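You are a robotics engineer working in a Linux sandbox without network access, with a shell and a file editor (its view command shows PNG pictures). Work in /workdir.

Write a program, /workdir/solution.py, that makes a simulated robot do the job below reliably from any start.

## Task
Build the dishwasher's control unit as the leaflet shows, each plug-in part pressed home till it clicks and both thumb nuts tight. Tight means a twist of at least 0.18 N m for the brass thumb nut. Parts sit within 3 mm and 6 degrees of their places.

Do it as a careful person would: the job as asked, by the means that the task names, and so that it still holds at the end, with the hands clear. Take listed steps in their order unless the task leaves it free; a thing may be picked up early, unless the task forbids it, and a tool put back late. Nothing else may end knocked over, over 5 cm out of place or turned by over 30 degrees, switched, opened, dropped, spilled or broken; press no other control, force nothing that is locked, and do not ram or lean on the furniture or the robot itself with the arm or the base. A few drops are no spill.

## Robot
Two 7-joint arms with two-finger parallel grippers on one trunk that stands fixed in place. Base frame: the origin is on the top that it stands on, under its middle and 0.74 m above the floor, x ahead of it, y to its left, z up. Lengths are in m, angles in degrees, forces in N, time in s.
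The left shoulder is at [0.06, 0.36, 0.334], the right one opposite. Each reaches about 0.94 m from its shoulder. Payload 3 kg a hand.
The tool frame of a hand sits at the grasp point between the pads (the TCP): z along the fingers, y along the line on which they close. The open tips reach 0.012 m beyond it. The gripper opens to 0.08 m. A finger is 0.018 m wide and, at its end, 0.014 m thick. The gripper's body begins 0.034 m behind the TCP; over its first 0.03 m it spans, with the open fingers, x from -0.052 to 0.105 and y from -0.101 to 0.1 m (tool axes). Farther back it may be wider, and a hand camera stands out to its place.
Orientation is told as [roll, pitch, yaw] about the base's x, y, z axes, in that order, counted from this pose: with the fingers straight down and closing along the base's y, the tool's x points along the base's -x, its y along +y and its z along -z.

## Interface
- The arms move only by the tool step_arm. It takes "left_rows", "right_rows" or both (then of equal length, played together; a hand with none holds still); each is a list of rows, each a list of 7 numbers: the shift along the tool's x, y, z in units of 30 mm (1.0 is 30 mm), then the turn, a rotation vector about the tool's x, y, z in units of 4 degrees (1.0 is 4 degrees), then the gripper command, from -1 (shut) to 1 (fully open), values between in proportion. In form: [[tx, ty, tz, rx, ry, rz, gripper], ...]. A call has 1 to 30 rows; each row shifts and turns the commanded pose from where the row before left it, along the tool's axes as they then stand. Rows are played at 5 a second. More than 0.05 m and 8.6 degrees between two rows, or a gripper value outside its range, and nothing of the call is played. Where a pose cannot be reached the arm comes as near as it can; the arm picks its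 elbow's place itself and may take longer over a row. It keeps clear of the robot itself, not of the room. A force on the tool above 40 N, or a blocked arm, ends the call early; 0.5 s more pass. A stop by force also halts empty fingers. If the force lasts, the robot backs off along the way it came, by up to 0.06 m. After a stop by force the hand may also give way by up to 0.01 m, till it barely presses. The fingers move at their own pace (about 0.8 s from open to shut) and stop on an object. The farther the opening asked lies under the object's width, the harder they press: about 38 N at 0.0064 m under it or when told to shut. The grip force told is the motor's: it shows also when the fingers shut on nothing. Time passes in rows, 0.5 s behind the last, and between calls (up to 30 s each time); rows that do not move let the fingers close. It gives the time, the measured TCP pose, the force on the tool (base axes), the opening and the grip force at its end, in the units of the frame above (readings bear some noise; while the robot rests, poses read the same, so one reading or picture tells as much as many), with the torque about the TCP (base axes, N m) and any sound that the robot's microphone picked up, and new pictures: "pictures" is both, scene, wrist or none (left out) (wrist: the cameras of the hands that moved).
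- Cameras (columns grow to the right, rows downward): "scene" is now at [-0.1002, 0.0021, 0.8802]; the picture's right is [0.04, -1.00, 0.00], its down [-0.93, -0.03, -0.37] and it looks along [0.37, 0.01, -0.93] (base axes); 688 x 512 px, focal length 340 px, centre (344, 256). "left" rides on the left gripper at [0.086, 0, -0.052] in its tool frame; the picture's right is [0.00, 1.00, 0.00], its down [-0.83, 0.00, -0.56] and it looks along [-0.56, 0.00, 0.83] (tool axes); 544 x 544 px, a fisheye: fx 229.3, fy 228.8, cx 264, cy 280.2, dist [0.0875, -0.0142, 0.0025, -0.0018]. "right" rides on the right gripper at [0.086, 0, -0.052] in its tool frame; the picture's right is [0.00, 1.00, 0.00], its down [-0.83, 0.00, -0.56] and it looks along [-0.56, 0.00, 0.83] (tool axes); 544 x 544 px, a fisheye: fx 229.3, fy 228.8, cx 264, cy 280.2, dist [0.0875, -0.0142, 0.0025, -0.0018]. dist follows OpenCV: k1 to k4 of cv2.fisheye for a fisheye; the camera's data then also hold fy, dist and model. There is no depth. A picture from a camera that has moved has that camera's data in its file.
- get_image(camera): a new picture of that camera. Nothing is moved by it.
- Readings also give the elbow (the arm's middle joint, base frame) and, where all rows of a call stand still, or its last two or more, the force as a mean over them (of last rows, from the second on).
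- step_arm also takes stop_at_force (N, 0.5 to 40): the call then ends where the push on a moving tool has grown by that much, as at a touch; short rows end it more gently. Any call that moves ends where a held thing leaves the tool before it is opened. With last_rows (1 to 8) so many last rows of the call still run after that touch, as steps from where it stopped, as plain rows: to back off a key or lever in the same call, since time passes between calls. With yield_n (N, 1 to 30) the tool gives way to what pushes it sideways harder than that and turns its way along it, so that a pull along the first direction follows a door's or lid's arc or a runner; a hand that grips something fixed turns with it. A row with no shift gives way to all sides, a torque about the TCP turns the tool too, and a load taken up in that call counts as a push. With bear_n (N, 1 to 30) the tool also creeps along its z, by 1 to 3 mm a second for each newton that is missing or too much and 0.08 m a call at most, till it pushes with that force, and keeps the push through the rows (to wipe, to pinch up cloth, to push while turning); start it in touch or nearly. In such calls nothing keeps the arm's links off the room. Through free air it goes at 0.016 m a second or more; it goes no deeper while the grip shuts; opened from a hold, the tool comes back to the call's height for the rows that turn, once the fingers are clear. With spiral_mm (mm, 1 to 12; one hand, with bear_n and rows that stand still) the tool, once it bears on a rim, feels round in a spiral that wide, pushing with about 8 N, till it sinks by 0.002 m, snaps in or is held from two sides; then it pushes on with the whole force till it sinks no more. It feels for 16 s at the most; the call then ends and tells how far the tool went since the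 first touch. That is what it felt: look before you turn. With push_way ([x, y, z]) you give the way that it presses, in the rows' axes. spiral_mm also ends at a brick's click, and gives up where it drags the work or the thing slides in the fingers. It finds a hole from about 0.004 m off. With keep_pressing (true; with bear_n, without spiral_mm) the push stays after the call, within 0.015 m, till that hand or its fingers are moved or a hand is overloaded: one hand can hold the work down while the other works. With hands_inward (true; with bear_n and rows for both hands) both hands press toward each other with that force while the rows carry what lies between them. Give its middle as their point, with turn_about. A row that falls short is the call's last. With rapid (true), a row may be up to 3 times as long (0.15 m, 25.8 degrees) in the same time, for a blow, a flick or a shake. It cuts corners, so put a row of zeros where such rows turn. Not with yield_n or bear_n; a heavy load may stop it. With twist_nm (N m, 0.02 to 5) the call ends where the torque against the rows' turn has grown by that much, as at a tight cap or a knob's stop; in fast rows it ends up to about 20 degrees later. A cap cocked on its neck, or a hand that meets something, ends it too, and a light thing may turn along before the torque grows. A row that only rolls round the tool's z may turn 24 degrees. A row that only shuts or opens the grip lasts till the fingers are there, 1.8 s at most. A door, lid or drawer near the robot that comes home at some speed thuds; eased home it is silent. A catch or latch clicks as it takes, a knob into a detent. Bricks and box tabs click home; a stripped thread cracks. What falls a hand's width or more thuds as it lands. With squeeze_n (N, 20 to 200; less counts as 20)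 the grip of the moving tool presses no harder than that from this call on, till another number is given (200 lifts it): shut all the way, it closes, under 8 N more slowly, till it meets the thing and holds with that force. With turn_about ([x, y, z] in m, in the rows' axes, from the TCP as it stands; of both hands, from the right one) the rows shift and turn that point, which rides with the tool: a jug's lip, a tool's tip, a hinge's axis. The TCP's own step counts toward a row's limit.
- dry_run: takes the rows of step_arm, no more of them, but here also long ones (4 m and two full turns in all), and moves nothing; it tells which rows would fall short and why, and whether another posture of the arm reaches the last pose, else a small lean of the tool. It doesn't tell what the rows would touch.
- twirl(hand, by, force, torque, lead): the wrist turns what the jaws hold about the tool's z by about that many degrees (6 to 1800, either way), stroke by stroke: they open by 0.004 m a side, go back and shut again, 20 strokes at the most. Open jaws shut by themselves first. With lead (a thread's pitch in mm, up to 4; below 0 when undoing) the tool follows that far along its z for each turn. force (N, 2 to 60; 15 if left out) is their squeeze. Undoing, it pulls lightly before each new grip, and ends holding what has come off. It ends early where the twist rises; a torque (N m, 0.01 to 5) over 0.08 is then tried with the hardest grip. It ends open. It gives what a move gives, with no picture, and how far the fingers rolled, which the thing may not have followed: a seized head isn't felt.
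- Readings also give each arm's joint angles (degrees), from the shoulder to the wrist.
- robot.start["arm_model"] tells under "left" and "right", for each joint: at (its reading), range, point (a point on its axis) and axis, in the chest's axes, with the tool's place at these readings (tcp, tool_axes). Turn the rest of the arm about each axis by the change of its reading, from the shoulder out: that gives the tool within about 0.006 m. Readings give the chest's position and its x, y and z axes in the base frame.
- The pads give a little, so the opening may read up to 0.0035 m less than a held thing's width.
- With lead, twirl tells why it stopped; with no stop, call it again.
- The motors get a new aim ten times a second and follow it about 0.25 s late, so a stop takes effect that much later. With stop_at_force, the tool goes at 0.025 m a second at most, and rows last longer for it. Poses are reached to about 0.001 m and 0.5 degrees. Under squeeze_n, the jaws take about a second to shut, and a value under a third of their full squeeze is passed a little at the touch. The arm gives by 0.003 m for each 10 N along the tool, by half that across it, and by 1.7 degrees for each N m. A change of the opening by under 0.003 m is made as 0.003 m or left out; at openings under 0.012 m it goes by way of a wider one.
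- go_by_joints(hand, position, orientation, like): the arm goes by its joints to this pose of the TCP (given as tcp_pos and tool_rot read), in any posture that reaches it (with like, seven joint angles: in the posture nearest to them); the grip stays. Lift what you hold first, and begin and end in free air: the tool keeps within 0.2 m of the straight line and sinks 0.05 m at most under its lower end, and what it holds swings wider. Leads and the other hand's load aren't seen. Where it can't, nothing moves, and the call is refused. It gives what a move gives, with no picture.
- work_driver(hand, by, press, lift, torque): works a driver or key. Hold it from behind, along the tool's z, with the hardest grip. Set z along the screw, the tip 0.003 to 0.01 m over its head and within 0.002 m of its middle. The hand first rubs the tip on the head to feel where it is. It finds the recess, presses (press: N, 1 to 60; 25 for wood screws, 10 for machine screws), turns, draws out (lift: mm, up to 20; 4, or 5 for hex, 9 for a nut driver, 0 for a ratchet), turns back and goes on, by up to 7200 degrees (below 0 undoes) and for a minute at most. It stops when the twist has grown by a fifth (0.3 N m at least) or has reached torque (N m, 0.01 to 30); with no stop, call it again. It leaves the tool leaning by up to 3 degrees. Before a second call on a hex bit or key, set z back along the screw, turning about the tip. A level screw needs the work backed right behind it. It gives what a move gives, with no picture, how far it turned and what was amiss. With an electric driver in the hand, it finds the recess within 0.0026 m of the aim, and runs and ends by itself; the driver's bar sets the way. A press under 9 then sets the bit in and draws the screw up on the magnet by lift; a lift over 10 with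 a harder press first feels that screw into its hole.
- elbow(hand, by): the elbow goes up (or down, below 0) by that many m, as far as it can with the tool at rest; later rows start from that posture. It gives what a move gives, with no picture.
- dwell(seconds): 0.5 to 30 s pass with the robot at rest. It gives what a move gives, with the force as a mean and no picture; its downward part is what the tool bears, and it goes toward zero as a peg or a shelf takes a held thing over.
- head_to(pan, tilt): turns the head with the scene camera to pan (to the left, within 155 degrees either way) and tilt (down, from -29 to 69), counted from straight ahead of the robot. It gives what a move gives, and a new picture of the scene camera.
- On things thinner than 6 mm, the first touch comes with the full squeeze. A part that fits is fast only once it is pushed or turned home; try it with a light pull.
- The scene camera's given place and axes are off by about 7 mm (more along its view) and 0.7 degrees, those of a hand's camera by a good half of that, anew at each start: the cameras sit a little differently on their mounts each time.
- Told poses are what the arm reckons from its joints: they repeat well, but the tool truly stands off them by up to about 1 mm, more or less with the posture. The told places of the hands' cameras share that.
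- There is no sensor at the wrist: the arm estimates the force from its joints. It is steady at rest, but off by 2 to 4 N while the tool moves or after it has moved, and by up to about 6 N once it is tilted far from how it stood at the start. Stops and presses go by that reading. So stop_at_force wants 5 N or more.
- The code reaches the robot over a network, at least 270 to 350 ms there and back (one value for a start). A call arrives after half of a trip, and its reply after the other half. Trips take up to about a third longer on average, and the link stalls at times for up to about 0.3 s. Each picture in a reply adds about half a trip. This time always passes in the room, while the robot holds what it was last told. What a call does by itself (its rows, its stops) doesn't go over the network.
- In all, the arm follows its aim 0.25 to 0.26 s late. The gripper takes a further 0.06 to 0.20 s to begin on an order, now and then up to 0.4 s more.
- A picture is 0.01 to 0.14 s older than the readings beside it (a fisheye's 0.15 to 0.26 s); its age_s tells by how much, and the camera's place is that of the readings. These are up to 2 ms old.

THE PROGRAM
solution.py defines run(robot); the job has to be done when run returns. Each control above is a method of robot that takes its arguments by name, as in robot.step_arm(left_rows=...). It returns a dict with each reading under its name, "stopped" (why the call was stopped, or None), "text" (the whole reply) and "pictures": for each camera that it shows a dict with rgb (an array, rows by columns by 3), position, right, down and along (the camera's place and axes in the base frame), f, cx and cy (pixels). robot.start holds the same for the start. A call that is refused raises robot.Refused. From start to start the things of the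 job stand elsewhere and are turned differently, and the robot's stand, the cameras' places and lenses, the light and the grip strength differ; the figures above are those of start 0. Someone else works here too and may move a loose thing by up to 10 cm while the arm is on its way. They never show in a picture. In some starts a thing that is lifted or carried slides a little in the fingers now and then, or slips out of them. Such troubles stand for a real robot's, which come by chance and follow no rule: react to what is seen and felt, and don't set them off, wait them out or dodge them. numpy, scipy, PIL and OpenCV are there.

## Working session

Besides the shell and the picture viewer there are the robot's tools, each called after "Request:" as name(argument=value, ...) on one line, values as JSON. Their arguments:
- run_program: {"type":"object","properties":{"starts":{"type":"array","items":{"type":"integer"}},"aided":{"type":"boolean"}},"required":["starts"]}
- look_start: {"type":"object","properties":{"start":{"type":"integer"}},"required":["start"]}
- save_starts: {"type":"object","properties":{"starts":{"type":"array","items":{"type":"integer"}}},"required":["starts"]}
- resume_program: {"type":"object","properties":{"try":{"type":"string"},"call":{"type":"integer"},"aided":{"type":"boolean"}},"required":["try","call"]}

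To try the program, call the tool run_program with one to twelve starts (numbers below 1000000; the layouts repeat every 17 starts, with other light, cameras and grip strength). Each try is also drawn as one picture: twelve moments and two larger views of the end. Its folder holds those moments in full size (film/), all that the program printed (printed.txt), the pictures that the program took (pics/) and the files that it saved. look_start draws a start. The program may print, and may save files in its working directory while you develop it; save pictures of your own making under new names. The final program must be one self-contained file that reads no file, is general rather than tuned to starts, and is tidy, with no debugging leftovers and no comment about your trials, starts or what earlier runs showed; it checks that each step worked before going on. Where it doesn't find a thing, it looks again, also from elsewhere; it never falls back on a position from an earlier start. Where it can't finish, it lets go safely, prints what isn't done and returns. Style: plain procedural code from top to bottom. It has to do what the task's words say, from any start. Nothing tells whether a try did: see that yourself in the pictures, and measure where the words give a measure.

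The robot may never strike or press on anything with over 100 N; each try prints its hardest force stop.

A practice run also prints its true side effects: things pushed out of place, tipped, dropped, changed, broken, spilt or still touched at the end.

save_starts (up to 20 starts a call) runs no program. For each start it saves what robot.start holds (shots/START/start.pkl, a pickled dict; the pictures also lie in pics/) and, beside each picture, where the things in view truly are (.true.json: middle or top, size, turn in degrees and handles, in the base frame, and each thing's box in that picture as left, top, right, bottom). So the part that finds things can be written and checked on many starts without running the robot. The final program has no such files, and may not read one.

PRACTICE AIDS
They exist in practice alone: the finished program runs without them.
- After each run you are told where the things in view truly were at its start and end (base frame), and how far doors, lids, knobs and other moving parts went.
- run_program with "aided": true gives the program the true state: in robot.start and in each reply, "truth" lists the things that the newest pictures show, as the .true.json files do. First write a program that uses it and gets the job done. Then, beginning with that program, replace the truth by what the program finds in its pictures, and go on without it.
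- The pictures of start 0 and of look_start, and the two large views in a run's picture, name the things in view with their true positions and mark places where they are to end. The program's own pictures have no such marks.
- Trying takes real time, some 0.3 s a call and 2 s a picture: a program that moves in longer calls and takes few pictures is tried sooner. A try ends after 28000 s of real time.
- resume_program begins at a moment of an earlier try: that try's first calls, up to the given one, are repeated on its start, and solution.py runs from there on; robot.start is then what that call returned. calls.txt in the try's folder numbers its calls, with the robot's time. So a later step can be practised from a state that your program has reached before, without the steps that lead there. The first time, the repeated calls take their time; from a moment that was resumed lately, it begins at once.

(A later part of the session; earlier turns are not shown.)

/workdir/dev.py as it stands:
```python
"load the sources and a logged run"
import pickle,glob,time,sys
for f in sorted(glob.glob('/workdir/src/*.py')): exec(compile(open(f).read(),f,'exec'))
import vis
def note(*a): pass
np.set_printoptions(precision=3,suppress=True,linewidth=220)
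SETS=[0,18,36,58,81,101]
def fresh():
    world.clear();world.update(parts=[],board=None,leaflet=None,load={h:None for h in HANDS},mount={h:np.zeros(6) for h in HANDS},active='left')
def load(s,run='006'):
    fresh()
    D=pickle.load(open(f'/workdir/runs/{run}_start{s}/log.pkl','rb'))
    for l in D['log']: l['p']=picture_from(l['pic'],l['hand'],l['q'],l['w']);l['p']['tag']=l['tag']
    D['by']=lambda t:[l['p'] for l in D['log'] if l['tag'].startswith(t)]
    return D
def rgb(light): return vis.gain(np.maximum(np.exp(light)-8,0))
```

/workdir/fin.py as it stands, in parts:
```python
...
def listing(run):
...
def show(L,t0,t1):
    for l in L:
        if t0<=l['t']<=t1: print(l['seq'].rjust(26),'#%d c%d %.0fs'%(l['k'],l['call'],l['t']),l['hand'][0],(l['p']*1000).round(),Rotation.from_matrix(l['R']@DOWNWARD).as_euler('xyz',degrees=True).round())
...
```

Request:
run_program(starts=[54,39,44,45,84,64,104,63,49,60,51])

```text
start 54: the program ran to its end; ended at 2029 s after 745 calls; force stops 0; side effects: none; picture: runs/025_start54/film.png
truly, at the start (base frame, m): control board chassis middle [0.281, 0.025, 0.042], turned -90.0 degrees; spacer post middle [0.392, 0.26, 0.026], turned -90.0 degrees; spacer post middle [0.2, 0.282, 0.026], turned 118.0 degrees; splash guard middle [0.45, -0.067, 0.012], turned -84.0 degrees; small relay middle [0.331, 0.245, 0.01], turned 98.0 degrees; small relay middle [0.377, 0.318, 0.01], turned -84.0 degrees; heater relay middle [0.482, 0.272, 0.016], turned -143.0 degrees; white jumper middle [0.422, -0.242, 0.008], turned 19.0 degrees; blue jumper middle [0.138, -0.114, 0.008], turned -149.0 degrees; program module middle [0.269, 0.432, 0.008], turned 23.0 degrees; round buzzer middle [0.477, -0.264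, 0.01], turned 73.0 degrees; brass thumb nut middle [0.255, -0.486, 0.007], turned -28.0 degrees; brass thumb nut middle [0.531, -0.335, 0.007], turned -95.0 degrees; control unit leaflet middle [0.614, -0.02, 0.133], turned -90.0 degrees
truly, at the end (base frame, m): control board chassis middle [0.28, 0.025, 0.042], turned -90.0 degrees; spacer post middle [0.28, -0.102, 0.038], turned -138.0 degrees; spacer post middle [0.281, 0.151, 0.038], turned 73.0 degrees; splash guard middle [0.281, 0.024, 0.076], turned -90.0 degrees; small relay middle [0.281, 0.101, 0.026], turned -91.0 degrees; small relay middle [0.281, 0.053, 0.026], turned 89.0 degrees; small relay middle [0.28, 0.005, 0.026], turned 90.0 degrees; heater relay middle [0.28, -0.054, 0.028], turned 90.0 degrees; red fuse plug middle [0.231, 0.105, 0.025], turned 89.0 degrees; yellow fuse plug middle [0.231, 0.061, 0.025], turned 89.0 degrees; white jumper middle [0.23, -0.001, 0.028], turned 90.0 degrees; blue jumper middle [0.23, -0.049, 0.028], turned 90.0 degrees; program module middle [0.33, -0.064, 0.028], turned -90.0 degrees; capacitor can middle [0.333, 0.042, 0.034], turned -61.0 degrees; round buzzer middle [0.332, -0.012, 0.022], turned 117.0 degrees; brass thumb nut middle [0.28, -0.101, 0.074], turned 1.0 degrees
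Fitted the buzzer at 179 s.
The capacitor isn't where it was; looking for it.
Fitted the capacitor at 310 s.
The program module didn't get to its place; putting it aside for another try.
Fitted the program module at 529 s.
Fitted the small relay at 677 s.
Fitted the small relay at 825 s.
Fitted the small relay at 909 s.
Fitted the heater relay at 977 s.
Fitted the yellow fuse at 1093 s.
Fitted the red fuse at 1179 s.
Fitted the blue jumper at 1268 s.
Fitted the white jumper at 1373 s.
Fitted the spacer at 1444 s.
Fitted the spacer at 1482 s.
Fitted the guard at 1518 s.
Fitted the thumb nut at 1745 s.
Fitted the thumb nut at 2023 s.
All parts are fitted.

start 39: the program ran to its end; ended at 2094 s after 974 calls; force stops 0; side effects: none; picture: runs/025_start39/film.png
truly, at the start (base frame, m): control board chassis middle [0.305, 0.08, 0.042], turned -90.0 degrees; spacer post middle [0.084, 0.217, 0.026], turned 12.0 degrees; splash guard middle [0.465, 0.08, 0.012], turned -89.0 degrees; small relay middle [0.35, 0.308, 0.01], turned 151.0 degrees; small relay middle [0.287, 0.309, 0.01], turned -45.0 degrees; small relay middle [0.156, 0.163, 0.01], turned -81.0 degrees; heater relay middle [0.454, 0.387, 0.016], turned 146.0 degrees; red fuse plug middle [0.124, 0.1, 0.007], turned -77.0 degrees; yellow fuse plug middle [0.055, -0.219, 0.007], turned 106.0 degrees; white jumper middle [0.255, -0.341, 0.008], turned -174.0 degrees; blue jumper middle [0.404, -0.099, 0.008], turned 134.0 degrees; program module middle [0.387, 0.397, 0.008], turned -44.0 degrees; capacitor can middle [0.235, -0.235, 0.014], turned -2.0 degrees; round buzzer middle [0.149, -0.058, 0.01], turned -101.0 degrees; brass thumb nut middle [0.306, -0.237, 0.007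], turned -128.0 degrees; brass thumb nut middle [0.371, -0.297, 0.007], turned -149.0 degrees
truly, at the end (base frame, m): control board chassis middle [0.305, 0.081, 0.042], turned -89.0 degrees; spacer post middle [0.18, 0.45, 0.026], turned -13.0 degrees; spacer post middle [0.084, 0.217, 0.026], turned 12.0 degrees; splash guard middle [0.465, 0.08, 0.012], turned -89.0 degrees; small relay middle [0.304, 0.157, 0.026], turned -90.0 degrees; small relay middle [0.305, 0.109, 0.026], turned -89.0 degrees; small relay middle [0.305, 0.061, 0.027], turned -90.0 degrees; red fuse plug middle [0.254, 0.161, 0.025], turned 91.0 degrees; yellow fuse plug middle [0.254, 0.117, 0.025], turned 90.0 degrees; capacitor can middle [0.356, 0.101, 0.034], turned -17.0 degrees
Fitted the buzzer at 164 s.
The capacitor slipped out of the fingers; looking for it.
Fitted the capacitor at 307 s.
Fitted the program module at 402 s.
Fitted the small relay at 634 s.
Fitted the small relay at 726 s.
Fitted the small relay at 817 s.
Fitted the heater relay at 852 s.
Fitted the yellow fuse at 992 s.
Fitted the red fuse at 1115 s.
Fitted the blue jumper at 1233 s.
The white jumper slipped out of the fingers; looking for it.
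The white jumper slipped out of the fingers; looking for it.
The white jumper isn't where it was; looking for it.
The white jumper isn't where it was; looking for it.
Stopped: a white jumper can't be found.
Not done: white jumper, spacer, spacer, guard, thumb nut, thumb nut

start 44: the program ran to its end; ended at 2043 s after 783 calls; force stops 0; side effects: none; picture: runs/025_start44/film.png
truly, at the start (base frame, m): control board chassis middle [0.3, 0.003, 0.042], turned -85.0 degrees; spacer post middle [0.312, 0.387, 0.026], turned 44.0 degrees; spacer post middle [0.303, 0.279, 0.026], turned 176.0 degrees; splash guard middle [0.456, -0.018, 0.012], turned -90.0 degrees; small relay middle [0.138, 0.096, 0.01], turned -170.0 degrees; small relay middle [0.36, 0.384, 0.01], turned 11.0 degrees; small relay middle [0.122, 0.027, 0.01], turned 85.0 degrees; heater relay middle [0.32, 0.214, 0.016], turned 97.0 degrees; red fuse plug middle [0.304, -0.217, 0.007], turned 129.0 degrees; yellow fuse plug middle [0.352, -0.495, 0.007], turned -41.0 degrees; white jumper middle [0.244, -0.404, 0.008], turned 64.0 degrees; blue jumper middle [0.13, -0.08, 0.008], turned -53.0 degrees; program module middle [0.467, 0.255, 0.008], turned -40.0 degrees; capacitor can middle [0.403, -0.207, 0.014], turned 13.0 degrees; round buzzer middle [0.465, -0.245, 0.01], turned 17.0 degrees; brass thumb nut middle [0.498, -0.347, 0.007], turned 119.0 degrees
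truly, at the end (base frame, m): control board chassis middle [0.299, 0.001, 0.042], turned -86.0 degrees; spacer post middle [0.307, -0.125, 0.038], turned -14.0 degrees; spacer post middle [0.291, 0.127, 0.038], turned 165.0 degrees; splash guard middle [0.298, 0.0, 0.076], turned -86.0 degrees; small relay middle [0.294, 0.077, 0.026], turned -86.0 degrees; small relay middle [0.3, -0.019, 0.026], turned -86.0 degrees; small relay middle [0.297, 0.029, 0.026], turned -87.0 degrees; heater relay middle [0.304, -0.077, 0.028], turned 93.0 degrees; red fuse plug middle [0.244, 0.078, 0.025], turned -87.0 degrees; yellow fuse plug middle [0.247, 0.034, 0.025], turned -87.0 degrees; white jumper middle [0.251, -0.028, 0.028], turned 94.0 degrees; blue jumper middle [0.254, -0.076, 0.028], turned 93.0 degrees; program module middle [0.355, -0.083, 0.029], turned -86.0 degrees; capacitor can middle [0.35, 0.023, 0.034], turned -107.0 degrees; round buzzer middle [0.353, -0.031, 0.022], turned 144.0 degrees; brass thumb nut middle [0.307, -0.125, 0.074], turned 141.0 degrees
The buzzer isn't where it was; looking for it.
Fitted the buzzer at 229 s.
Fitted the capacitor at 358 s.
The program module slipped out of the fingers; looking for it.
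Fitted the program module at 516 s.
Fitted the small relay at 662 s.
Fitted the small relay at 823 s.
Fitted the small relay at 957 s.
Fitted the heater relay at 1004 s.
Fitted the yellow fuse at 1128 s.
Fitted the red fuse at 1211 s.
Fitted the blue jumper at 1290 s.
Fitted the white jumper at 1375 s.
Fitted the spacer at 1412 s.
Fitted the spacer at 1481 s.
Fitted the guard at 1514 s.
Fitted the thumb nut at 1797 s.
Fitted the thumb nut at 2037 s.
All parts are fitted.

start 45: the program ran to its end; ended at 1960 s after 706 calls; force stops 0; side effects: none; picture: runs/025_start45/film.png
truly, at the start (base frame, m): control board chassis middle [0.185, -0.04, 0.042], turned -81.0 degrees; spacer post middle [0.366, 0.134, 0.026], turned -151.0 degrees; spacer post middle [0.309, 0.301, 0.026], turned -152.0 degrees; splash guard middle [0.465, -0.02, 0.012], turned -89.0 degrees; small relay middle [0.271, 0.228, 0.01], turned -74.0 degrees; small relay middle [0.424, 0.172, 0.01], turned -28.0 degrees; small relay middle [0.458, 0.308, 0.01], turned -122.0 degrees; heater relay middle [0.331, 0.071, 0.016], turned 101.0 degrees; red fuse plug middle [0.139, -0.239, 0.007], turned -164.0 degrees; yellow fuse plug middle [0.286, -0.403, 0.007], turned 42.0 degrees; white jumper middle [0.321, -0.349, 0.008], turned -1.0 degrees; blue jumper middle [0.338, -0.132, 0.008], turned 25.0 degrees; program module middle [0.477, 0.207, 0.008], turned 175.0 degrees; capacitor can middle [0.41, -0.283, 0.014], turned 9.0 degrees; round buzzer middle [0.28, -0.294, 0.01], turned 127.0 degrees; brass thumb nut middle [0.4, -0.384, 0.007], turned -146.0 degrees
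truly, at the end (base frame, m): control board chassis middle [0.182, -0.038, 0.042], turned -81.0 degrees; spacer post middle [0.201, -0.162, 0.038], turned -155.0 degrees; splash guard middle [0.182, -0.038, 0.076], turned -81.0 degrees; small relay middle [0.178, -0.01, 0.026], turned -81.0 degrees; small relay middle [0.171, 0.037, 0.026], turned -81.0 degrees; small relay middle [0.185, -0.058, 0.026], turned -81.0 degrees; heater relay middle [0.194, -0.114, 0.029], turned -81.0 degrees; red fuse plug middle [0.121, 0.034, 0.025], turned 98.0 degrees; yellow fuse plug middle [0.127, -0.01, 0.025], turned -81.0 degrees; white jumper middle [0.137, -0.071, 0.028], turned 100.0 degrees; blue jumper middle [0.144, -0.118, 0.028], turned -82.0 degrees; program module middle [0.245, -0.117, 0.028], turned -82.0 degrees; capacitor can middle [0.232, -0.014, 0.035], turned -126.0 degrees; round buzzer middle [0.239, -0.066, 0.022], turned 166.0 degrees; brass thumb nut middle [0.201, -0.163, 0.074], turned -84.0 degrees; brass thumb nut middle [0.164, 0.087, 0.074], turned -125.0 degrees
Fitted the buzzer at 170 s.
Fitted the capacitor at 243 s.
Fitted the program module at 378 s.
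The small relay isn't where it was; looking for it.
Fitted the small relay at 595 s.
Fitted the small relay at 667 s.
Fitted the small relay at 742 s.
Fitted the heater relay at 785 s.
Fitted the yellow fuse at 937 s.
Fitted the red fuse at 1049 s.
Fitted the blue jumper at 1140 s.
Fitted the white jumper at 1221 s.
Fitted the spacer at 1262 s.
Fitted the spacer at 1352 s.
Fitted the guard at 1379 s.
Fitted the thumb nut at 1677 s.
Fitted the thumb nut at 1953 s.
All parts are fitted.

start 84: the program ran to its end; ended at 2257 s after 835 calls; force stops 1, the hardest at 40 N; side effects: none; picture: runs/025_start84/film.png
truly, at the start (base frame, m): control board chassis middle [0.223, -0.063, 0.042], turned 137.0 degrees; spacer post middle [-0.091, -0.038, 0.026], turned -43.0 degrees; spacer post middle [-0.082, 0.199, 0.026], turned -163.0 degrees; splash guard middle [0.343, 0.032, 0.012], turned -44.0 degrees; small relay middle [0.024, 0.096, 0.01], turned 20.0 degrees; small relay middle [0.001, 0.167, 0.01], turned 143.0 degrees; small relay middle [0.184, 0.186, 0.01], turned 27.0 degrees; heater relay middle [0.073, 0.047, 0.016], turned 29.0 degrees; red fuse plug middle [0.306, -0.322, 0.007], turned -140.0 degrees; yellow fuse plug middle [0.575, -0.101, 0.007], turned -92.0 degrees; white jumper middle [0.138, -0.228, 0.008], turned 33.0 degrees; blue jumper middle [0.468, -0.097, 0.008], turned 66.0 degrees; program module middle [0.068, 0.183, 0.008], turned 100.0 degrees; capacitor can middle [0.493, -0.277, 0.014], turned 121.0 degrees; round buzzer middle [0.481, -0.441, 0.01], turned -26.0 degrees; brass thumb nut middle [0.429, -0.199, 0.007], turned 12.0 degrees
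truly, at the end (base frame, m): control board chassis middle [0.223, -0.063, 0.042], turned 137.0 degrees; spacer post middle [0.316, -0.147, 0.038], turned 110.0 degrees; spacer post middle [0.13, 0.023, 0.038], turned -72.0 degrees; splash guard middle [0.224, -0.062, 0.076], turned 137.0 degrees; small relay middle [0.244, -0.082, 0.026], turned -42.0 degrees; small relay middle [0.209, -0.049, 0.026], turned -43.0 degrees; small relay middle [0.279, -0.114, 0.026], turned -42.0 degrees; heater relay middle [0.166, -0.01, 0.028], turned -43.0 degrees; red fuse plug middle [0.316, -0.08, 0.025], turned -44.0 degrees; yellow fuse plug middle [0.284, -0.05, 0.025], turned -43.0 degrees; white jumper middle [0.238, -0.008, 0.028], turned -43.0 degrees; blue jumper middle [0.203, 0.024, 0.028], turned 137.0 degrees; program module middle [0.125, -0.04, 0.028], turned -43.0 degrees; capacitor can middle [0.201, -0.113, 0.034], turned -71.0 degrees; round buzzer middle [0.162, -0.077, 0.022], turned -67.0 degrees; brass thumb nut middle [0.316, -0.148, 0.074], turned -3.0 degrees
Fitted the buzzer at 213 s.
Fitted the capacitor at 310 s.
The program module isn't where it was; looking for it.
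Fitted the program module at 474 s.
Fitted the small relay at 590 s.
Fitted the small relay at 828 s.
Fitted the small relay at 919 s.
Fitted the heater relay at 1100 s.
Fitted the yellow fuse at 1225 s.
Fitted the red fuse at 1321 s.
Fitted the blue jumper at 1428 s.
Fitted the white jumper at 1545 s.
Fitted the spacer at 1641 s.
Fitted the spacer at 1731 s.
Fitted the guard at 1776 s.
Fitted the thumb nut at 1995 s.
Fitted the thumb nut at 2250 s.
All parts are fitted.

start 64: the program ran to its end; ended at 157 s after 65 calls; force stops 0; side effects: none; picture: runs/025_start64/film.png
truly, at the start (base frame, m): control board chassis middle [0.283, -0.045, 0.042], turned -91.0 degrees; spacer post middle [0.288, 0.18, 0.026], turned -110.0 degrees; spacer post middle [0.25, 0.345, 0.026], turned 6.0 degrees; splash guard middle [0.465, -0.02, 0.012], turned -89.0 degrees; small relay middle [0.358, 0.194, 0.01], turned 129.0 degrees; small relay middle [0.249, 0.254, 0.01], turned 166.0 degrees; small relay middle [0.046, 0.074, 0.01], turned 27.0 degrees; heater relay middle [0.342, 0.264, 0.016], turned 120.0 degrees; red fuse plug middle [0.384, -0.242, 0.007], turned 126.0 degrees; yellow fuse plug middle [0.121, -0.161, 0.007], turned -40.0 degrees; white jumper middle [0.235, -0.258, 0.008], turned 24.0 degrees; blue jumper middle [0.316, -0.234, 0.008], turned -3.0 degrees; program module middle [0.177, 0.137, 0.008], turned -71.0 degrees; capacitor can middle [0.439, -0.335, 0.014], turned 80.0 degrees; round buzzer middle [0.082, -0.254, 0.01], turned 92.0 degrees; brass thumb nut middle [0.257, -0.4, 0.007], turned 67.0 degrees
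truly, at the end (base frame, m): control board chassis middle [0.283, -0.045, 0.042], turned -91.0 degrees; spacer post middle [0.288, 0.18, 0.026], turned -110.0 degrees; spacer post middle [0.25, 0.345, 0.026], turned 6.0 degrees; splash guard middle [0.465, -0.02, 0.012], turned -89.0 degrees; small relay middle [0.358, 0.194, 0.01], turned 129.0 degrees; small relay middle [0.249, 0.254, 0.01], turned 166.0 degrees; small relay middle [0.046, 0.074, 0.01], turned 27.0 degrees; heater relay middle [0.342, 0.264, 0.016], turned 120.0 degrees; red fuse plug middle [0.384, -0.242, 0.007], turned 126.0 degrees; yellow fuse plug middle [0.121, -0.161, 0.007], turned -40.0 degrees; white jumper middle [0.235, -0.258, 0.008], turned 24.0 degrees; blue jumper middle [0.316, -0.234, 0.008], turned -3.0 degrees; program module middle [0.177, 0.137, 0.008], turned -71.0 degrees; capacitor can middle [0.439, -0.335, 0.014], turned 80.0 degrees; round buzzer middle [0.082, -0.254, 0.01], turned 92.0 degrees; brass thumb nut middle [0.257, -0.4, 0.007], turned 67.0 degrees
Stopped: the buzzer can't be found or fitted.
Not done: buzzer, capacitor, program module, small relay, small relay, small relay, heater relay, yellow fuse, red fuse, blue jumper, white jumper, spacer, spacer, guard, thumb nut, thumb nut

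start 104: the program ran to its end; ended at 2108 s after 804 calls; force stops 1, the hardest at 40 N; side effects: none; picture: runs/025_start104/film.png
truly, at the start (base frame, m): control board chassis middle [0.233, 0.064, 0.042], turned -2.0 degrees; spacer post middle [0.4, 0.219, 0.026], turned 42.0 degrees; spacer post middle [0.453, 0.296, 0.026], turned 5.0 degrees; splash guard middle [0.449, -0.013, 0.012], turned -96.0 degrees; small relay middle [0.228, 0.257, 0.01], turned -88.0 degrees; small relay middle [0.334, 0.496, 0.01], turned 115.0 degrees; small relay middle [0.023, 0.183, 0.01], turned 97.0 degrees; heater relay middle [0.295, 0.312, 0.016], turned 28.0 degrees; red fuse plug middle [0.344, -0.08, 0.007], turned 128.0 degrees; yellow fuse plug middle [0.408, -0.205, 0.007], turned 174.0 degrees; white jumper middle [0.172, -0.234, 0.008], turned -74.0 degrees; blue jumper middle [0.287, -0.084, 0.008], turned 143.0 degrees; program module middle [0.379, 0.308, 0.008], turned -156.0 degrees; capacitor can middle [0.299, -0.234, 0.014], turned 125.0 degrees; round buzzer middle [0.311, -0.292, 0.01], turned -20.0 degrees; brass thumb nut middle [0.501, -0.274, 0.007], turned 166.0 degrees
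truly, at the end (base frame, m): control board chassis middle [0.232, 0.061, 0.042], turned -2.0 degrees; spacer post middle [0.106, 0.065, 0.038], turned 69.0 degrees; spacer post middle [0.357, 0.056, 0.038], turned -28.0 degrees; splash guard middle [0.232, 0.061, 0.076], turned -2.0 degrees; small relay middle [0.156, 0.063, 0.026], turned -2.0 degrees; small relay middle [0.252, 0.06, 0.026], turned -2.0 degrees; small relay middle [0.204, 0.062, 0.026], turned 178.0 degrees; heater relay middle [0.31, 0.058, 0.028], turned -2.0 degrees; red fuse plug middle [0.15, 0.014, 0.025], turned -2.0 degrees; yellow fuse plug middle [0.194, 0.012, 0.026], turned -2.0 degrees; white jumper middle [0.256, 0.01, 0.028], turned -2.0 degrees; blue jumper middle [0.304, 0.008, 0.028], turned -2.0 degrees; program module middle [0.322, 0.107, 0.028], turned -2.0 degrees; capacitor can middle [0.216, 0.113, 0.035], turned 42.0 degrees; round buzzer middle [0.27, 0.111, 0.022], turned 78.0 degrees; brass thumb nut middle [0.358, 0.056, 0.074], turned -151.0 degrees
Fitted the buzzer at 216 s.
Fitted the capacitor at 326 s.
The program module isn't where it was; looking for it.
Fitted the program module at 452 s.
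Fitted the small relay at 670 s.
Fitted the small relay at 743 s.
Fitted the small relay at 824 s.
Fitted the heater relay at 877 s.
The yellow fuse slipped out of the fingers; looking for it.
The yellow fuse slipped out of the fingers; looking for it.
Fitted the yellow fuse at 1164 s.
Fitted the red fuse at 1240 s.
Fitted the blue jumper at 1344 s.
Fitted the white jumper at 1446 s.
Fitted the spacer at 1484 s.
Fitted the spacer at 1522 s.
Fitted the guard at 1561 s.
Fitted the thumb nut at 1838 s.
The thumb nut slipped out of the fingers; looking for it.
Fitted the thumb nut at 2102 s.
All parts are fitted.

start 63: the program ran to its end; ended at 1881 s after 680 calls; force stops 0; side effects: none; picture: runs/025_start63/film.png
truly, at the start (base frame, m): control board chassis middle [0.297, -0.014, 0.042], turned -91.0 degrees; spacer post middle [0.353, 0.232, 0.026], turned 11.0 degrees; spacer post middle [0.437, 0.234, 0.026], turned 148.0 degrees; splash guard middle [0.458, -0.024, 0.012], turned -92.0 degrees; small relay middle [0.243, 0.421, 0.01], turned -69.0 degrees; small relay middle [0.406, 0.437, 0.01], turned -123.0 degrees; small relay middle [0.441, 0.169, 0.01], turned -79.0 degrees; heater relay middle [0.481, 0.296, 0.016], turned -139.0 degrees; red fuse plug middle [0.236, -0.251, 0.007], turned -27.0 degrees; yellow fuse plug middle [0.494, -0.308, 0.007], turned 122.0 degrees; white jumper middle [0.398, -0.25, 0.008], turned -48.0 degrees; blue jumper middle [0.362, -0.324, 0.008], turned 16.0 degrees; program module middle [0.299, 0.221, 0.008], turned -85.0 degrees; round buzzer middle [0.184, -0.193, 0.01], turned 133.0 degrees; brass thumb nut middle [0.339, -0.239, 0.007], turned -109.0 degrees; brass thumb nut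 middle [0.247, -0.31, 0.007], turned 162.0 degrees
truly, at the end (base frame, m): control board chassis middle [0.296, -0.011, 0.042], turned -91.0 degrees; spacer post middle [0.299, 0.115, 0.038], turned -3.0 degrees; spacer post middle [0.294, -0.137, 0.038], turned 118.0 degrees; splash guard middle [0.296, -0.011, 0.076], turned -91.0 degrees; small relay middle [0.297, 0.017, 0.026], turned 89.0 degrees; small relay middle [0.296, -0.031, 0.026], turned -91.0 degrees; small relay middle [0.297, 0.065, 0.026], turned 90.0 degrees; heater relay middle [0.295, -0.089, 0.028], turned 89.0 degrees; red fuse plug middle [0.247, 0.07, 0.025], turned -91.0 degrees; yellow fuse plug middle [0.247, 0.026, 0.025], turned 89.0 degrees; white jumper middle [0.246, -0.036, 0.028], turned 89.0 degrees; blue jumper middle [0.245, -0.084, 0.028], turned -91.0 degrees; program module middle [0.345, -0.1, 0.028], turned 89.0 degrees; capacitor can middle [0.348, 0.006, 0.034], turned 78.0 degrees; round buzzer middle [0.348, -0.048, 0.022], turned 150.0 degrees; brass thumb nut middle [0.298, 0.115, 0.074], turned -90.0 degrees
Fitted the buzzer at 176 s.
Fitted the capacitor at 312 s.
Fitted the program module at 480 s.
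Fitted the small relay at 615 s.
Fitted the small relay at 764 s.
Fitted the small relay at 841 s.
Fitted the heater relay at 878 s.
Fitted the yellow fuse at 962 s.
Fitted the red fuse at 1112 s.
Fitted the blue jumper at 1192 s.
Fitted the white jumper at 1268 s.
Fitted the spacer at 1310 s.
Fitted the spacer at 1346 s.
Fitted the guard at 1374 s.
Fitted the thumb nut at 1608 s.
Fitted the thumb nut at 1875 s.
All parts are fitted.

start 49: the program ran to its end; ended at 1741 s after 765 calls; force stops 7, the hardest at 55 N; side effects: none; picture: runs/025_start49/film.png
truly, at the start (base frame, m): control board chassis middle [0.321, -0.001, 0.042], turned -89.0 degrees; spacer post middle [0.153, 0.199, 0.026], turned 119.0 degrees; spacer post middle [0.399, 0.403, 0.026], turned 140.0 degrees; splash guard middle [0.465, -0.02, 0.012], turned -89.0 degrees; small relay middle [0.306, 0.302, 0.01], turned -169.0 degrees; small relay middle [0.395, 0.188, 0.01], turned 70.0 degrees; small relay middle [0.273, 0.361, 0.01], turned 111.0 degrees; heater relay middle [0.176, 0.068, 0.016], turned 122.0 degrees; red fuse plug middle [0.35, -0.305, 0.007], turned -116.0 degrees; yellow fuse plug middle [0.16, -0.138, 0.007], turned 144.0 degrees; white jumper middle [0.204, -0.187, 0.008], turned -13.0 degrees; blue jumper middle [0.402, -0.239, 0.008], turned 71.0 degrees; program module middle [0.474, 0.287, 0.008], turned 179.0 degrees; capacitor can middle [0.128, -0.042, 0.014], turned -157.0 degrees; round buzzer middle [0.246, -0.332, 0.01], turned -157.0 degrees; brass thumb nut middle [0.315, -0.187, 0.007], turned -72.0 degrees
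truly, at the end (base frame, m): control board chassis middle [0.325, 0.149, 0.042], turned -87.0 degrees; spacer post middle [0.318, 0.275, 0.038], turned 106.0 degrees; spacer post middle [0.331, 0.024, 0.038], turned 99.0 degrees; splash guard middle [0.324, 0.148, 0.076], turned -87.0 degrees; small relay middle [0.323, 0.178, 0.026], turned 93.0 degrees; small relay middle [0.321, 0.225, 0.026], turned -86.0 degrees; small relay middle [0.326, 0.129, 0.026], turned -87.0 degrees; heater relay middle [0.329, 0.071, 0.028], turned 93.0 degrees; red fuse plug middle [0.27, 0.227, 0.025], turned 92.0 degrees; yellow fuse plug middle [0.273, 0.183, 0.025], turned 93.0 degrees; white jumper middle [0.276, 0.121, 0.028], turned 93.0 degrees; blue jumper middle [0.279, 0.073, 0.028], turned 93.0 degrees; program module middle [0.379, 0.064, 0.028], turned -87.0 degrees; capacitor can middle [0.376, 0.17, 0.034], turned -71.0 degrees; round buzzer middle [0.378, 0.116, 0.022], turned -51.0 degrees; brass thumb nut middle [0.318, 0.275, 0.075], turned -126.0 degrees
Fitted the buzzer at 222 s.
Fitted the capacitor at 299 s.
Fitted the program module at 377 s.
The small relay isn't where it was; looking for it.
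Fitted the small relay at 521 s.
Fitted the small relay at 606 s.
Fitted the small relay at 678 s.
Fitted the heater relay at 710 s.
Fitted the yellow fuse at 794 s.
Fitted the red fuse at 900 s.
Fitted the blue jumper at 984 s.
Fitted the white jumper at 1082 s.
Fitted the spacer at 1156 s.
Fitted the spacer at 1200 s.
Fitted the guard at 1227 s.
The thumb nut didn't get to its place; putting it aside for another try.
The arm met something on its way; going back.
The arm met something on its way; going back.
The arm met something on its way; going back.
The thumb nut slipped out of the fingers; looking for it.
The thumb nut didn't get to its place; putting it aside for another try.
The arm met something on its way; going back.
Stopped: the arm keeps meeting something that it doesn't see.
Not done: thumb nut, thumb nut

start 60: the program ran to its end; ended at 1918 s after 713 calls; force stops 0; side effects: none; picture: runs/025_start60/film.png
truly, at the start (base frame, m): control board chassis middle [0.305, 0.08, 0.042], turned -90.0 degrees; spacer post middle [0.254, 0.355, 0.026], turned 131.0 degrees; spacer post middle [0.453, 0.194, 0.026], turned -31.0 degrees; splash guard middle [0.456, 0.007, 0.012], turned -93.0 degrees; small relay middle [0.4, 0.481, 0.01], turned -70.0 degrees; small relay middle [0.317, 0.305, 0.01], turned -13.0 degrees; small relay middle [0.327, 0.381, 0.01], turned -97.0 degrees; heater relay middle [0.292, 0.442, 0.016], turned -53.0 degrees; red fuse plug middle [0.31, -0.362, 0.007], turned -172.0 degrees; yellow fuse plug middle [0.144, -0.131, 0.007], turned 12.0 degrees; white jumper middle [0.321, -0.281, 0.008], turned 91.0 degrees; blue jumper middle [0.163, -0.219, 0.008], turned 136.0 degrees; program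 module middle [0.541, 0.381, 0.008], turned -67.0 degrees; capacitor can middle [0.314, -0.147, 0.014], turned 51.0 degrees; round buzzer middle [0.267, -0.218, 0.01], turned -33.0 degrees; brass thumb nut middle [0.144, 0.051, 0.007], turned -48.0 degrees
truly, at the end (base frame, m): control board chassis middle [0.303, 0.075, 0.042], turned -90.0 degrees; spacer post middle [0.303, -0.051, 0.038], turned 8.0 degrees; spacer post middle [0.303, 0.201, 0.038], turned -11.0 degrees; splash guard middle [0.303, 0.077, 0.076], turned -89.0 degrees; small relay middle [0.303, 0.055, 0.026], turned -89.0 degrees; small relay middle [0.303, 0.151, 0.026], turned 90.0 degrees; small relay middle [0.303, 0.103, 0.026], turned 90.0 degrees; heater relay middle [0.304, -0.003, 0.028], turned 91.0 degrees; red fuse plug middle [0.253, 0.155, 0.025], turned 90.0 degrees; yellow fuse plug middle [0.253, 0.111, 0.025], turned 90.0 degrees; white jumper middle [0.253, 0.049, 0.028], turned 90.0 degrees; blue jumper middle [0.253, 0.001, 0.028], turned -90.0 degrees; program module middle [0.353, -0.012, 0.028], turned 90.0 degrees; capacitor can middle [0.355, 0.094, 0.034], turned -14.0 degrees; round buzzer middle [0.355, 0.04, 0.022], turned 12.0 degrees; brass thumb nut middle [0.303, 0.201, 0.074], turned -112.0 degrees
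Fitted the buzzer at 182 s.
Fitted the capacitor at 256 s.
Fitted the program module at 343 s.
Fitted the small relay at 481 s.
Fitted the small relay at 604 s.
Fitted the small relay at 688 s.
Fitted the heater relay at 736 s.
The yellow fuse didn't get to its place; putting it aside for another try.
Fitted the yellow fuse at 952 s.
Fitted the red fuse at 1050 s.
Fitted the blue jumper at 1190 s.
Fitted the white jumper at 1273 s.
Fitted the spacer at 1335 s.
Fitted the spacer at 1406 s.
Fitted the guard at 1442 s.
Fitted the thumb nut at 1671 s.
Fitted the thumb nut at 1911 s.
All parts are fitted.

start 51: the program ran to its end; ended at 1857 s after 661 calls; force stops 0; side effects: none; picture: runs/025_start51/film.png
truly, at the start (base frame, m): control board chassis middle [0.304, 0.108, 0.042], turned -93.0 degrees; spacer post middle [0.233, 0.462, 0.026], turned -50.0 degrees; spacer post middle [0.414, 0.467, 0.026], turned 55.0 degrees; splash guard middle [0.459, 0.089, 0.012], turned -90.0 degrees; small relay middle [0.346, 0.47, 0.01], turned -43.0 degrees; small relay middle [0.435, 0.3, 0.01], turned -18.0 degrees; small relay middle [0.381, 0.317, 0.01], turned -95.0 degrees; heater relay middle [0.137, 0.166, 0.016], turned -84.0 degrees; red fuse plug middle [0.162, 0.078, 0.007], turned 114.0 degrees; yellow fuse plug middle [0.05, -0.093, 0.007], turned -110.0 degrees; white jumper middle [0.449, -0.114, 0.008], turned 35.0 degrees; blue jumper middle [0.14, -0.128, 0.008], turned 18.0 degrees; program module middle [0.248, 0.351, 0.008], turned -178.0 degrees; capacitor can middle [0.258, -0.343, 0.014], turned 131.0 degrees; round buzzer middle [0.279, -0.228, 0.01], turned 9.0 degrees; brass thumb nut middle [0.167, -0.057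, 0.007], turned -56.0 degrees
truly, at the end (base frame, m): control board chassis middle [0.301, 0.105, 0.042], turned -94.0 degrees; spacer post middle [0.308, 0.23, 0.038], turned -57.0 degrees; spacer post middle [0.292, -0.021, 0.038], turned 23.0 degrees; splash guard middle [0.302, 0.105, 0.076], turned -94.0 degrees; small relay middle [0.299, 0.084, 0.026], turned -94.0 degrees; small relay middle [0.303, 0.133, 0.026], turned 86.0 degrees; small relay middle [0.306, 0.181, 0.026], turned 86.0 degrees; heater relay middle [0.296, 0.027, 0.028], turned -94.0 degrees; red fuse plug middle [0.256, 0.188, 0.025], turned 85.0 degrees; yellow fuse plug middle [0.253, 0.144, 0.025], turned -94.0 degrees; white jumper middle [0.249, 0.082, 0.028], turned -94.0 degrees; blue jumper middle [0.246, 0.034, 0.028], turned 86.0 degrees; program module middle [0.345, 0.014, 0.028], turned -94.0 degrees; capacitor can middle [0.354, 0.119, 0.034], turned 56.0 degrees; round buzzer middle [0.35, 0.065, 0.022], turned 65.0 degrees; brass thumb nut middle [0.309, 0.23, 0.074], turned -36.0 degrees
Fitted the buzzer at 174 s.
Fitted the capacitor at 310 s.
Fitted the program module at 424 s.
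Fitted the small relay at 498 s.
Fitted the small relay at 578 s.
Fitted the small relay at 658 s.
Fitted the heater relay at 710 s.
Fitted the yellow fuse at 852 s.
Fitted the red fuse at 984 s.
Fitted the blue jumper at 1061 s.
Fitted the white jumper at 1176 s.
Fitted the spacer at 1270 s.
Fitted the spacer at 1308 s.
Fitted the guard at 1346 s.
Fitted the thumb nut at 1601 s.
Fitted the thumb nut at 1850 s.
All parts are fitted.
```

```bash
cd /workdir; sort -k2 -n mem.log | tail -2; sort -k3 -n mem.log | tail -1; pkill -f 'free -m' ; cat fin.py; cat replay.py; cat mkcp.py; ls runs/025_start49 | head
```

```text
nohup: failed to run command 'setsid': No such file or directory
nohup: failed to run command 'setsid': No such file or directory
"pictures of a run of the final file"
exec(open('/workdir/replay.py').read())
def listing(run):
    calls=[l.split() for l in open(f'/workdir/runs/{run}/calls.txt')]
    fs=sorted(pics(run),key=lambda f:int(f.split('/')[-1].split('_')[0]));out=[];seq='';k=0
    for w in calls:
        if w[3]=='get_image':
            s=json.load(open(fs[k]));h='left' if 'left' in fs[k].split('/')[-1] else 'right';q,p,R=posture_for(h,s,PARKED)
            out.append(dict(k=k,call=int(w[0]),t=float(w[1]),f=fs[k],hand=h,p=p,R=R,q=q,seq=seq));seq='';k+=1
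        else: seq+={'go_by_joints':'J','step_arm':'s','twirl':'T'}[w[3]]
    return out
def show(L,t0,t1):
    for l in L:
        if t0<=l['t']<=t1: print(l['seq'].rjust(26),'#%d c%d %.0fs'%(l['k'],l['call'],l['t']),l['hand'][0],(l['p']*1000).round(),Rotation.from_matrix(l['R']@DOWNWARD).as_euler('xyz',degrees=True).round())
def crop(l,c=None,size=.09,N=250):
    s=shot(0,l['f'])
    for k in ('position','right','down','along'): s[k]=np.array(s[k])
    c=l['p']+l['R'][:,2]*.012 if c is None else np.array(c,float)
    d=c-s['position'];d/=norm(d);u=s['right']-d*(d@s['right']);u/=norm(u)
    return vis.label(vis.gain(vis.plane(s,c,u,np.cross(d,u),N,N,size/N),99.7,.7),'#%d %.0fs'%(l['k'],l['t']))
def stocked(run):
    import os;f=f'/workdir/runs/{run}/stock.pkl'
    if not os.path.exists(f):
        stock(run);pickle.dump({k:v for k,v in world.items() if k not in('robot','pictures','bare_board')},open(f,'wb'))
    world.clear();world.update(pickle.load(open(f,'rb')),pictures=[])
def picture(l,w=.06):
    p=picture_from(shot(0,l['f']),l['hand'],{l['hand']:l['q'],OTHER[l['hand']]:PARKED},w);p['number']=l['k'];return p
"feeds a finished run's pictures to the program, with a kinematic stand-in for the arms"
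exec(open('/workdir/dev.py').read())
import json,resource
from PIL import Image
from fake import Fake
def shot(run,f):
    s=json.load(open(f));s['rgb']=np.array(Image.open(f[:-4]+'png').convert('RGB'));return s
def pics(run): return sorted(f for f in glob.glob(f'/workdir/runs/{run}/pics/*.json') if not f.split('/')[-1].startswith('000'))
def posture_for(hand,s,near):
    ax=np.array([s['right'],s['down'],s['along']]).T;u,_,vt=np.linalg.svd(ax);ax=u@vt
    C=np.array([[0,1,0],[-.826,0,-.563],[-.563,0,.826]]).T;u,_,vt=np.linalg.svd(C);R=ax@(u@vt).T;p=np.array(s['position'])-R@CAMERA_AT
    Q=postures(hand,p,R);return (Q[norm(Q-near).argmin()] if len(Q) else near),p,R
class Replay(Fake):
    def __init__(s,run):
        Fake.__init__(s,globals(),0);s.files=pics(run);s.run=run;s.i=0
    def get_image(s,camera):
        f=s.files[s.i];s.i+=1;x=shot(s.run,f);assert camera in f.split('/')[-1],(camera,f)
        q,p,R=posture_for(camera,x,joints(camera));world['told'][camera+'_joint angles']=list(q);s.t[camera+'_joint angles']=list(q)
        return dict(pictures={camera:x})
def rss(): return resource.getrusage(0).ru_maxrss//1024
def stock(run):
    F=Replay(run);world.clear()
    world.update(robot=F, told=dict(F.start), board=None, leaflet=None, active="left", pictures=[], taken=0,barred=[], empty=[], missed=[], searches=0, bumps=0, board_doubted=False, doubts=[],random=np.random.default_rng(1), load={hand: None for hand in HANDS},grip={hand: 1.0 for hand in HANDS}, mount={hand: np.zeros(6) for hand in HANDS})
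    world.update(aim={hand: tcp(hand) for hand in HANDS}, in_air={hand: tcp(hand) for hand in HANDS})
    world["steps"] = [(kind, seat) for kind in KINDS for seat in KINDS[kind]["seats"]]
    world["parts"] = [dict(kind=kind, state="missing") for kind, _ in world["steps"]]
    return take_stock()
if __name__=='__main__' and len(sys.argv)>1 and sys.argv[0]=='replay.py':
    for n in ('find_leaflet','green_patch','calibrate','sightings'):
        def w(f,n=n):
            def g(*a):
                t=time.process_time();r=f(*a);print(n,'%.1fs'%(time.process_time()-t),'peak MB',rss());return r
            return g
        globals()[n]=w(globals()[n])
    print('start',rss());print(stock(sys.argv[1]),world['board'],missing_kinds())
"a dev checkpoint for a moment of a final-file run"
exec(open('/workdir/fin.py').read())
import os
def mkcp(run,done,board,active,edit=None):
    stocked(run);L=listing(run);shots={}
    os.makedirs(f'/workdir/runs/{run}/shots',exist_ok=True);os.makedirs(f'/workdir/runs/{run}/cp',exist_ok=True)
    for l in L[14:24]:
        fn=f'/workdir/runs/{run}/shots/{l["k"]:03d}.pkl';shots[l['k']]=fn
        h=l['hand'];Q=postures(h,l['p'],l['R']);q=Q[strain(Q).argmin()]
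        pickle.dump(dict(shot=shot(0,l['f']),hand=h,q={h:q,OTHER[h]:PARKED},w=.08),open(fn,'wb'))
    b=world['board'];world['board']=np.array([board[0],board[1],b[2]+(board[2]-b[2]+90)%180-90])
    for p in world['parts']: p.setdefault('trust',0)
    for k,seat in world['steps'][:done]:
        part=[p for p in world['parts'] if p['kind']==k and p['state']!='fitted'][0];p,R=seat_pose(k,seat);part.update(state='fitted',p=p,R=R,margin=.3)
    world['steps']=world['steps'][done:];world.update(active=active,taken=1000)
    for p in world['parts']: p['since']=1000
    if edit: edit()
    return shots
def write(run,shots,call):
    w={k:v for k,v in world.items() if k not in('aim','in_air','grip')};pickle.dump((w,shots,call),open(f'/workdir/runs/{run}/cp/{call:04d}.pkl','wb'))
if __name__=='__main__':
    def e():
        n=min((p for p in world['parts'] if p['kind']=='thumb nut'),key=lambda p:norm(p['p']-[.315,-.187,0]));n['p']=np.array([.376,-.256,.0063])
    s=mkcp('022_start32',14,(.312,.003,-90),'left',e);write('022_start32',s,917)
    n=[p for p in world['parts'] if p['kind']=='thumb nut'];print([p['p'] for p in n])
    part=min(n,key=lambda p:norm(p['p']-[.376,-.256,0]));part['R']=OVER@part['R']
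    for _ in range(4):
        t=time.time();pl=plan_move(part,world['steps'][0][1]);print(pl['hand'],pl['final'],pl['rough'],round(pl['cost'],1),pl['goal'][0],pl['goal'][1][:,2],pl['load'][1],'%.0fs'%(time.time()-t))
        part['p'],part['R']=pl['goal']
        if pl['final']: break
    s=mkcp('022_start43',7,(.299,.08,-91),'left');write('022_start43',s,351)
    part=[p for p in world['parts'] if p['kind']=='yellow fuse'][0];L=listing('022_start43')
    o=read_top(part,[picture(L[k]) for k in (75,76)]);print(part['p'],part['R'][:,2],part['top_known'],[(round(x['score'],2),round(x['marked'],2)) for x in o[:4]])
    pl=plan_move(part,world['steps'][0][1]);print(pl['hand'],pl['final'],round(pl['cost'],1),pl['before'],pl['after'],pl['goal'][0])
calls.txt
film
film.png
pics
printed.txt
solution.py
```

View /workdir/runs/025_start49/film.png

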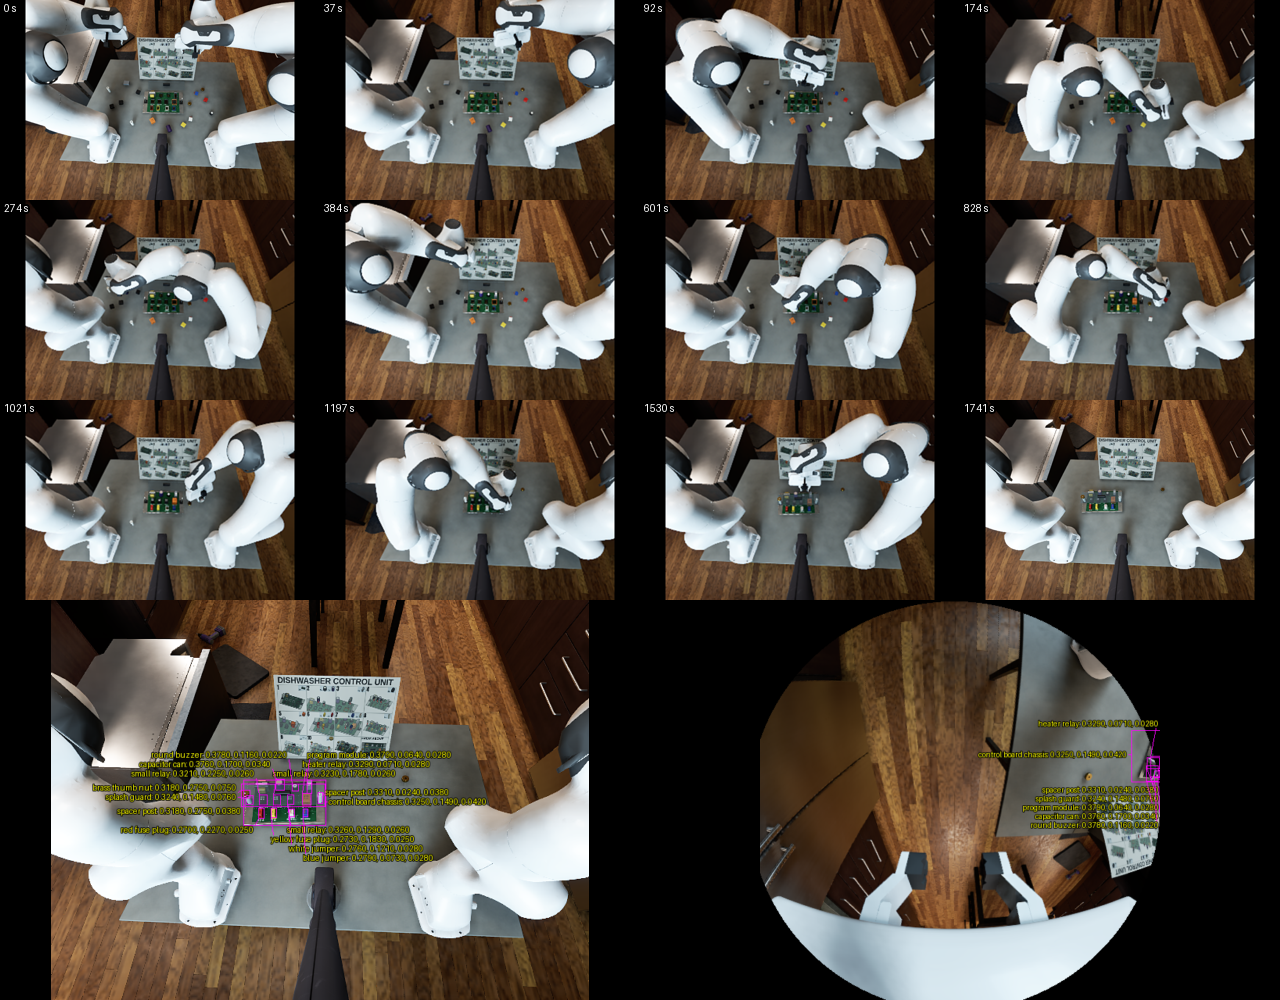

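```bash
cd /workdir; export OMP_NUM_THREADS=1; cat > a1.py <<'E'
exec(open('/workdir/fin.py').read())
run=sys.argv[1];L=listing(run);show(L,float(sys.argv[2]),float(sys.argv[3]))
E
python3 a1.py 025_start49 1220 1800; awk '$2>1225 && $2<1420' runs/025_start49/calls.txt | cut -c1-150 | head -70
```

```text
                     sssss #100 c577 1228s l [324.  -1. 125.] [-0.  0.  1.]
                       JJs #101 c581 1234s l [ 317. -186.   81.] [ -0.  12. -75.]
                ssssJsssss #102 c592 1256s l [ 366. -225.   81.] [ -0.  12. -30.]
                        Js #103 c595 1260s l [ 367. -225.   80.] [ -0.  -0. -30.]
                     ssssJ #104 c601 1272s l [322. 126. 121.] [ -0.   0. -59.]
ssssTsTsTsTsTsTsTsTsTsssssJJ #105 c630 1486s l [321. 132. 154.] [ -0.  16. -77.]
                         J #106 c632 1489s l [317. 128. 154.] [  0.  17. -23.]
                         J #107 c634 1491s l [319. 121. 154.] [-0. 16. 55.]
                         J #108 c636 1495s l [347. -12. 184.] [  0.  29. -15.]
                         J #109 c638 1498s l [322.   4. 119.] [  -0.    6. -100.]
                         J #110 c640 1500s l [316.   4. 118.] [ -0.   6. -60.]
                         J #111 c642 1503s l [312.  -6. 119.] [-0.  6. 10.]
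                        JJ #112 c645 1506s l [359.  -5. 122.] [ 0. 32. -0.]
                      JJJJ #113 c650 1519s r [347.   1. 183.] [-0. 29. 15.]
                         J #114 c652 1522s r [323. -15. 119.] [ -0.   6. 100.]
                         J #115 c654 1524s r [317. -13. 119.] [-0.  6. 60.]
                         J #116 c656 1527s r [312.  -3. 118.] [  0.   6. -10.]
                        JJ #117 c659 1530s r [359.  -6. 121.] [-1. 33.  0.]
                        Js #118 c662 1543s r [306. 164. 149.] [-0.  0. 90.]
ssssJsssJJJJJJJJJJJJJJJJJssJ #119 c691 1608s r [313.  14. 192.] [ -0.  16. -55.]
                         J #120 c693 1611s r [306.   6. 192.] [  0.  16. -23.]
                         J #121 c695 1614s r [313. -16. 192.] [-0. 16. 55.]
                         J #122 c697 1618s r [308.  82. 268.] [  0.  16. -55.]
                         J #123 c699 1621s r [293.  64. 268.] [ -0.  16. -22.]
                         J #124 c701 1624s r [308.  12. 268.] [ 0. 16. 55.]
                         J #125 c703 1628s r [359. 227. 154.] [ -0.  17. -55.]
                         J #126 c705 1630s r [358. 225. 154.] [ -0.  17. -22.]
                         J #127 c707 1634s r [359. 217. 154.] [-0. 16. 55.]
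                         J #128 c709 1637s r [346.   2. 183.] [-0. 29. 15.]
                         J #129 c711 1640s r [323. -13. 118.] [ -0.   6. 100.]
                         J #130 c713 1642s r [317. -13. 118.] [-0.  6. 60.]
                         J #131 c715 1646s r [312.  -3. 118.] [ -0.   6. -10.]
                        JJ #132 c718 1649s r [359.  -5. 121.] [-0. 33. -0.]
                      JJJJ #133 c723 1660s l [347. -12. 183.] [ -0.  29. -15.]
                         J #134 c725 1663s l [322.   4. 120.] [  -0.    6. -100.]
                         J #135 c727 1665s l [316.   4. 118.] [  0.   6. -60.]
                         J #136 c729 1668s l [312.  -5. 118.] [-0.  7. 10.]
                        JJ #137 c732 1672s l [359.  -5. 121.] [ 0. 32. -0.]
                     JJJJs #138 c738 1694s r [356. 217. 150.] [   0.   -0. -120.]
575 1226.0 s step_arm
576 1227.2 s step_arm
577 1227.5 s get_image
578 1231.0 s go_by_joints
579 1232.8 s go_by_joints
580 1234.0 s step_arm
581 1234.3 s get_image
582 1236.5 s step_arm
583 1239.9 s step_arm
584 1241.9 s step_arm
585 1243.9 s step_arm
586 1245.9 s go_by_joints
587 1246.9 s step_arm
588 1249.8 s step_arm
589 1253.5 s step_arm
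590 1254.7 s step_arm
591 1256.2 s step_arm
592 1256.5 s get_image
593 1258.7 s go_by_joints
594 1259.9 s step_arm
595 1260.2 s get_image
596 1262.4 s step_arm
597 1265.8 s step_arm
598 1267.0 s step_arm
599 1269.0 s step_arm
600 1271.9 s go_by_joints
601 1272.2 s get_image
602 1273.6 s step_arm
603 1274.9 s step_arm
604 1277.5 s step_arm
605 1282.3 s step_arm
606 1322.7 s twirl
607 1324.1 s step_arm
608 1355.6 s twirl
609 1359.6 s step_arm
610 1409.0 s twirl
611 1412.6 s step_arm
612 1417.8 s twirl
```

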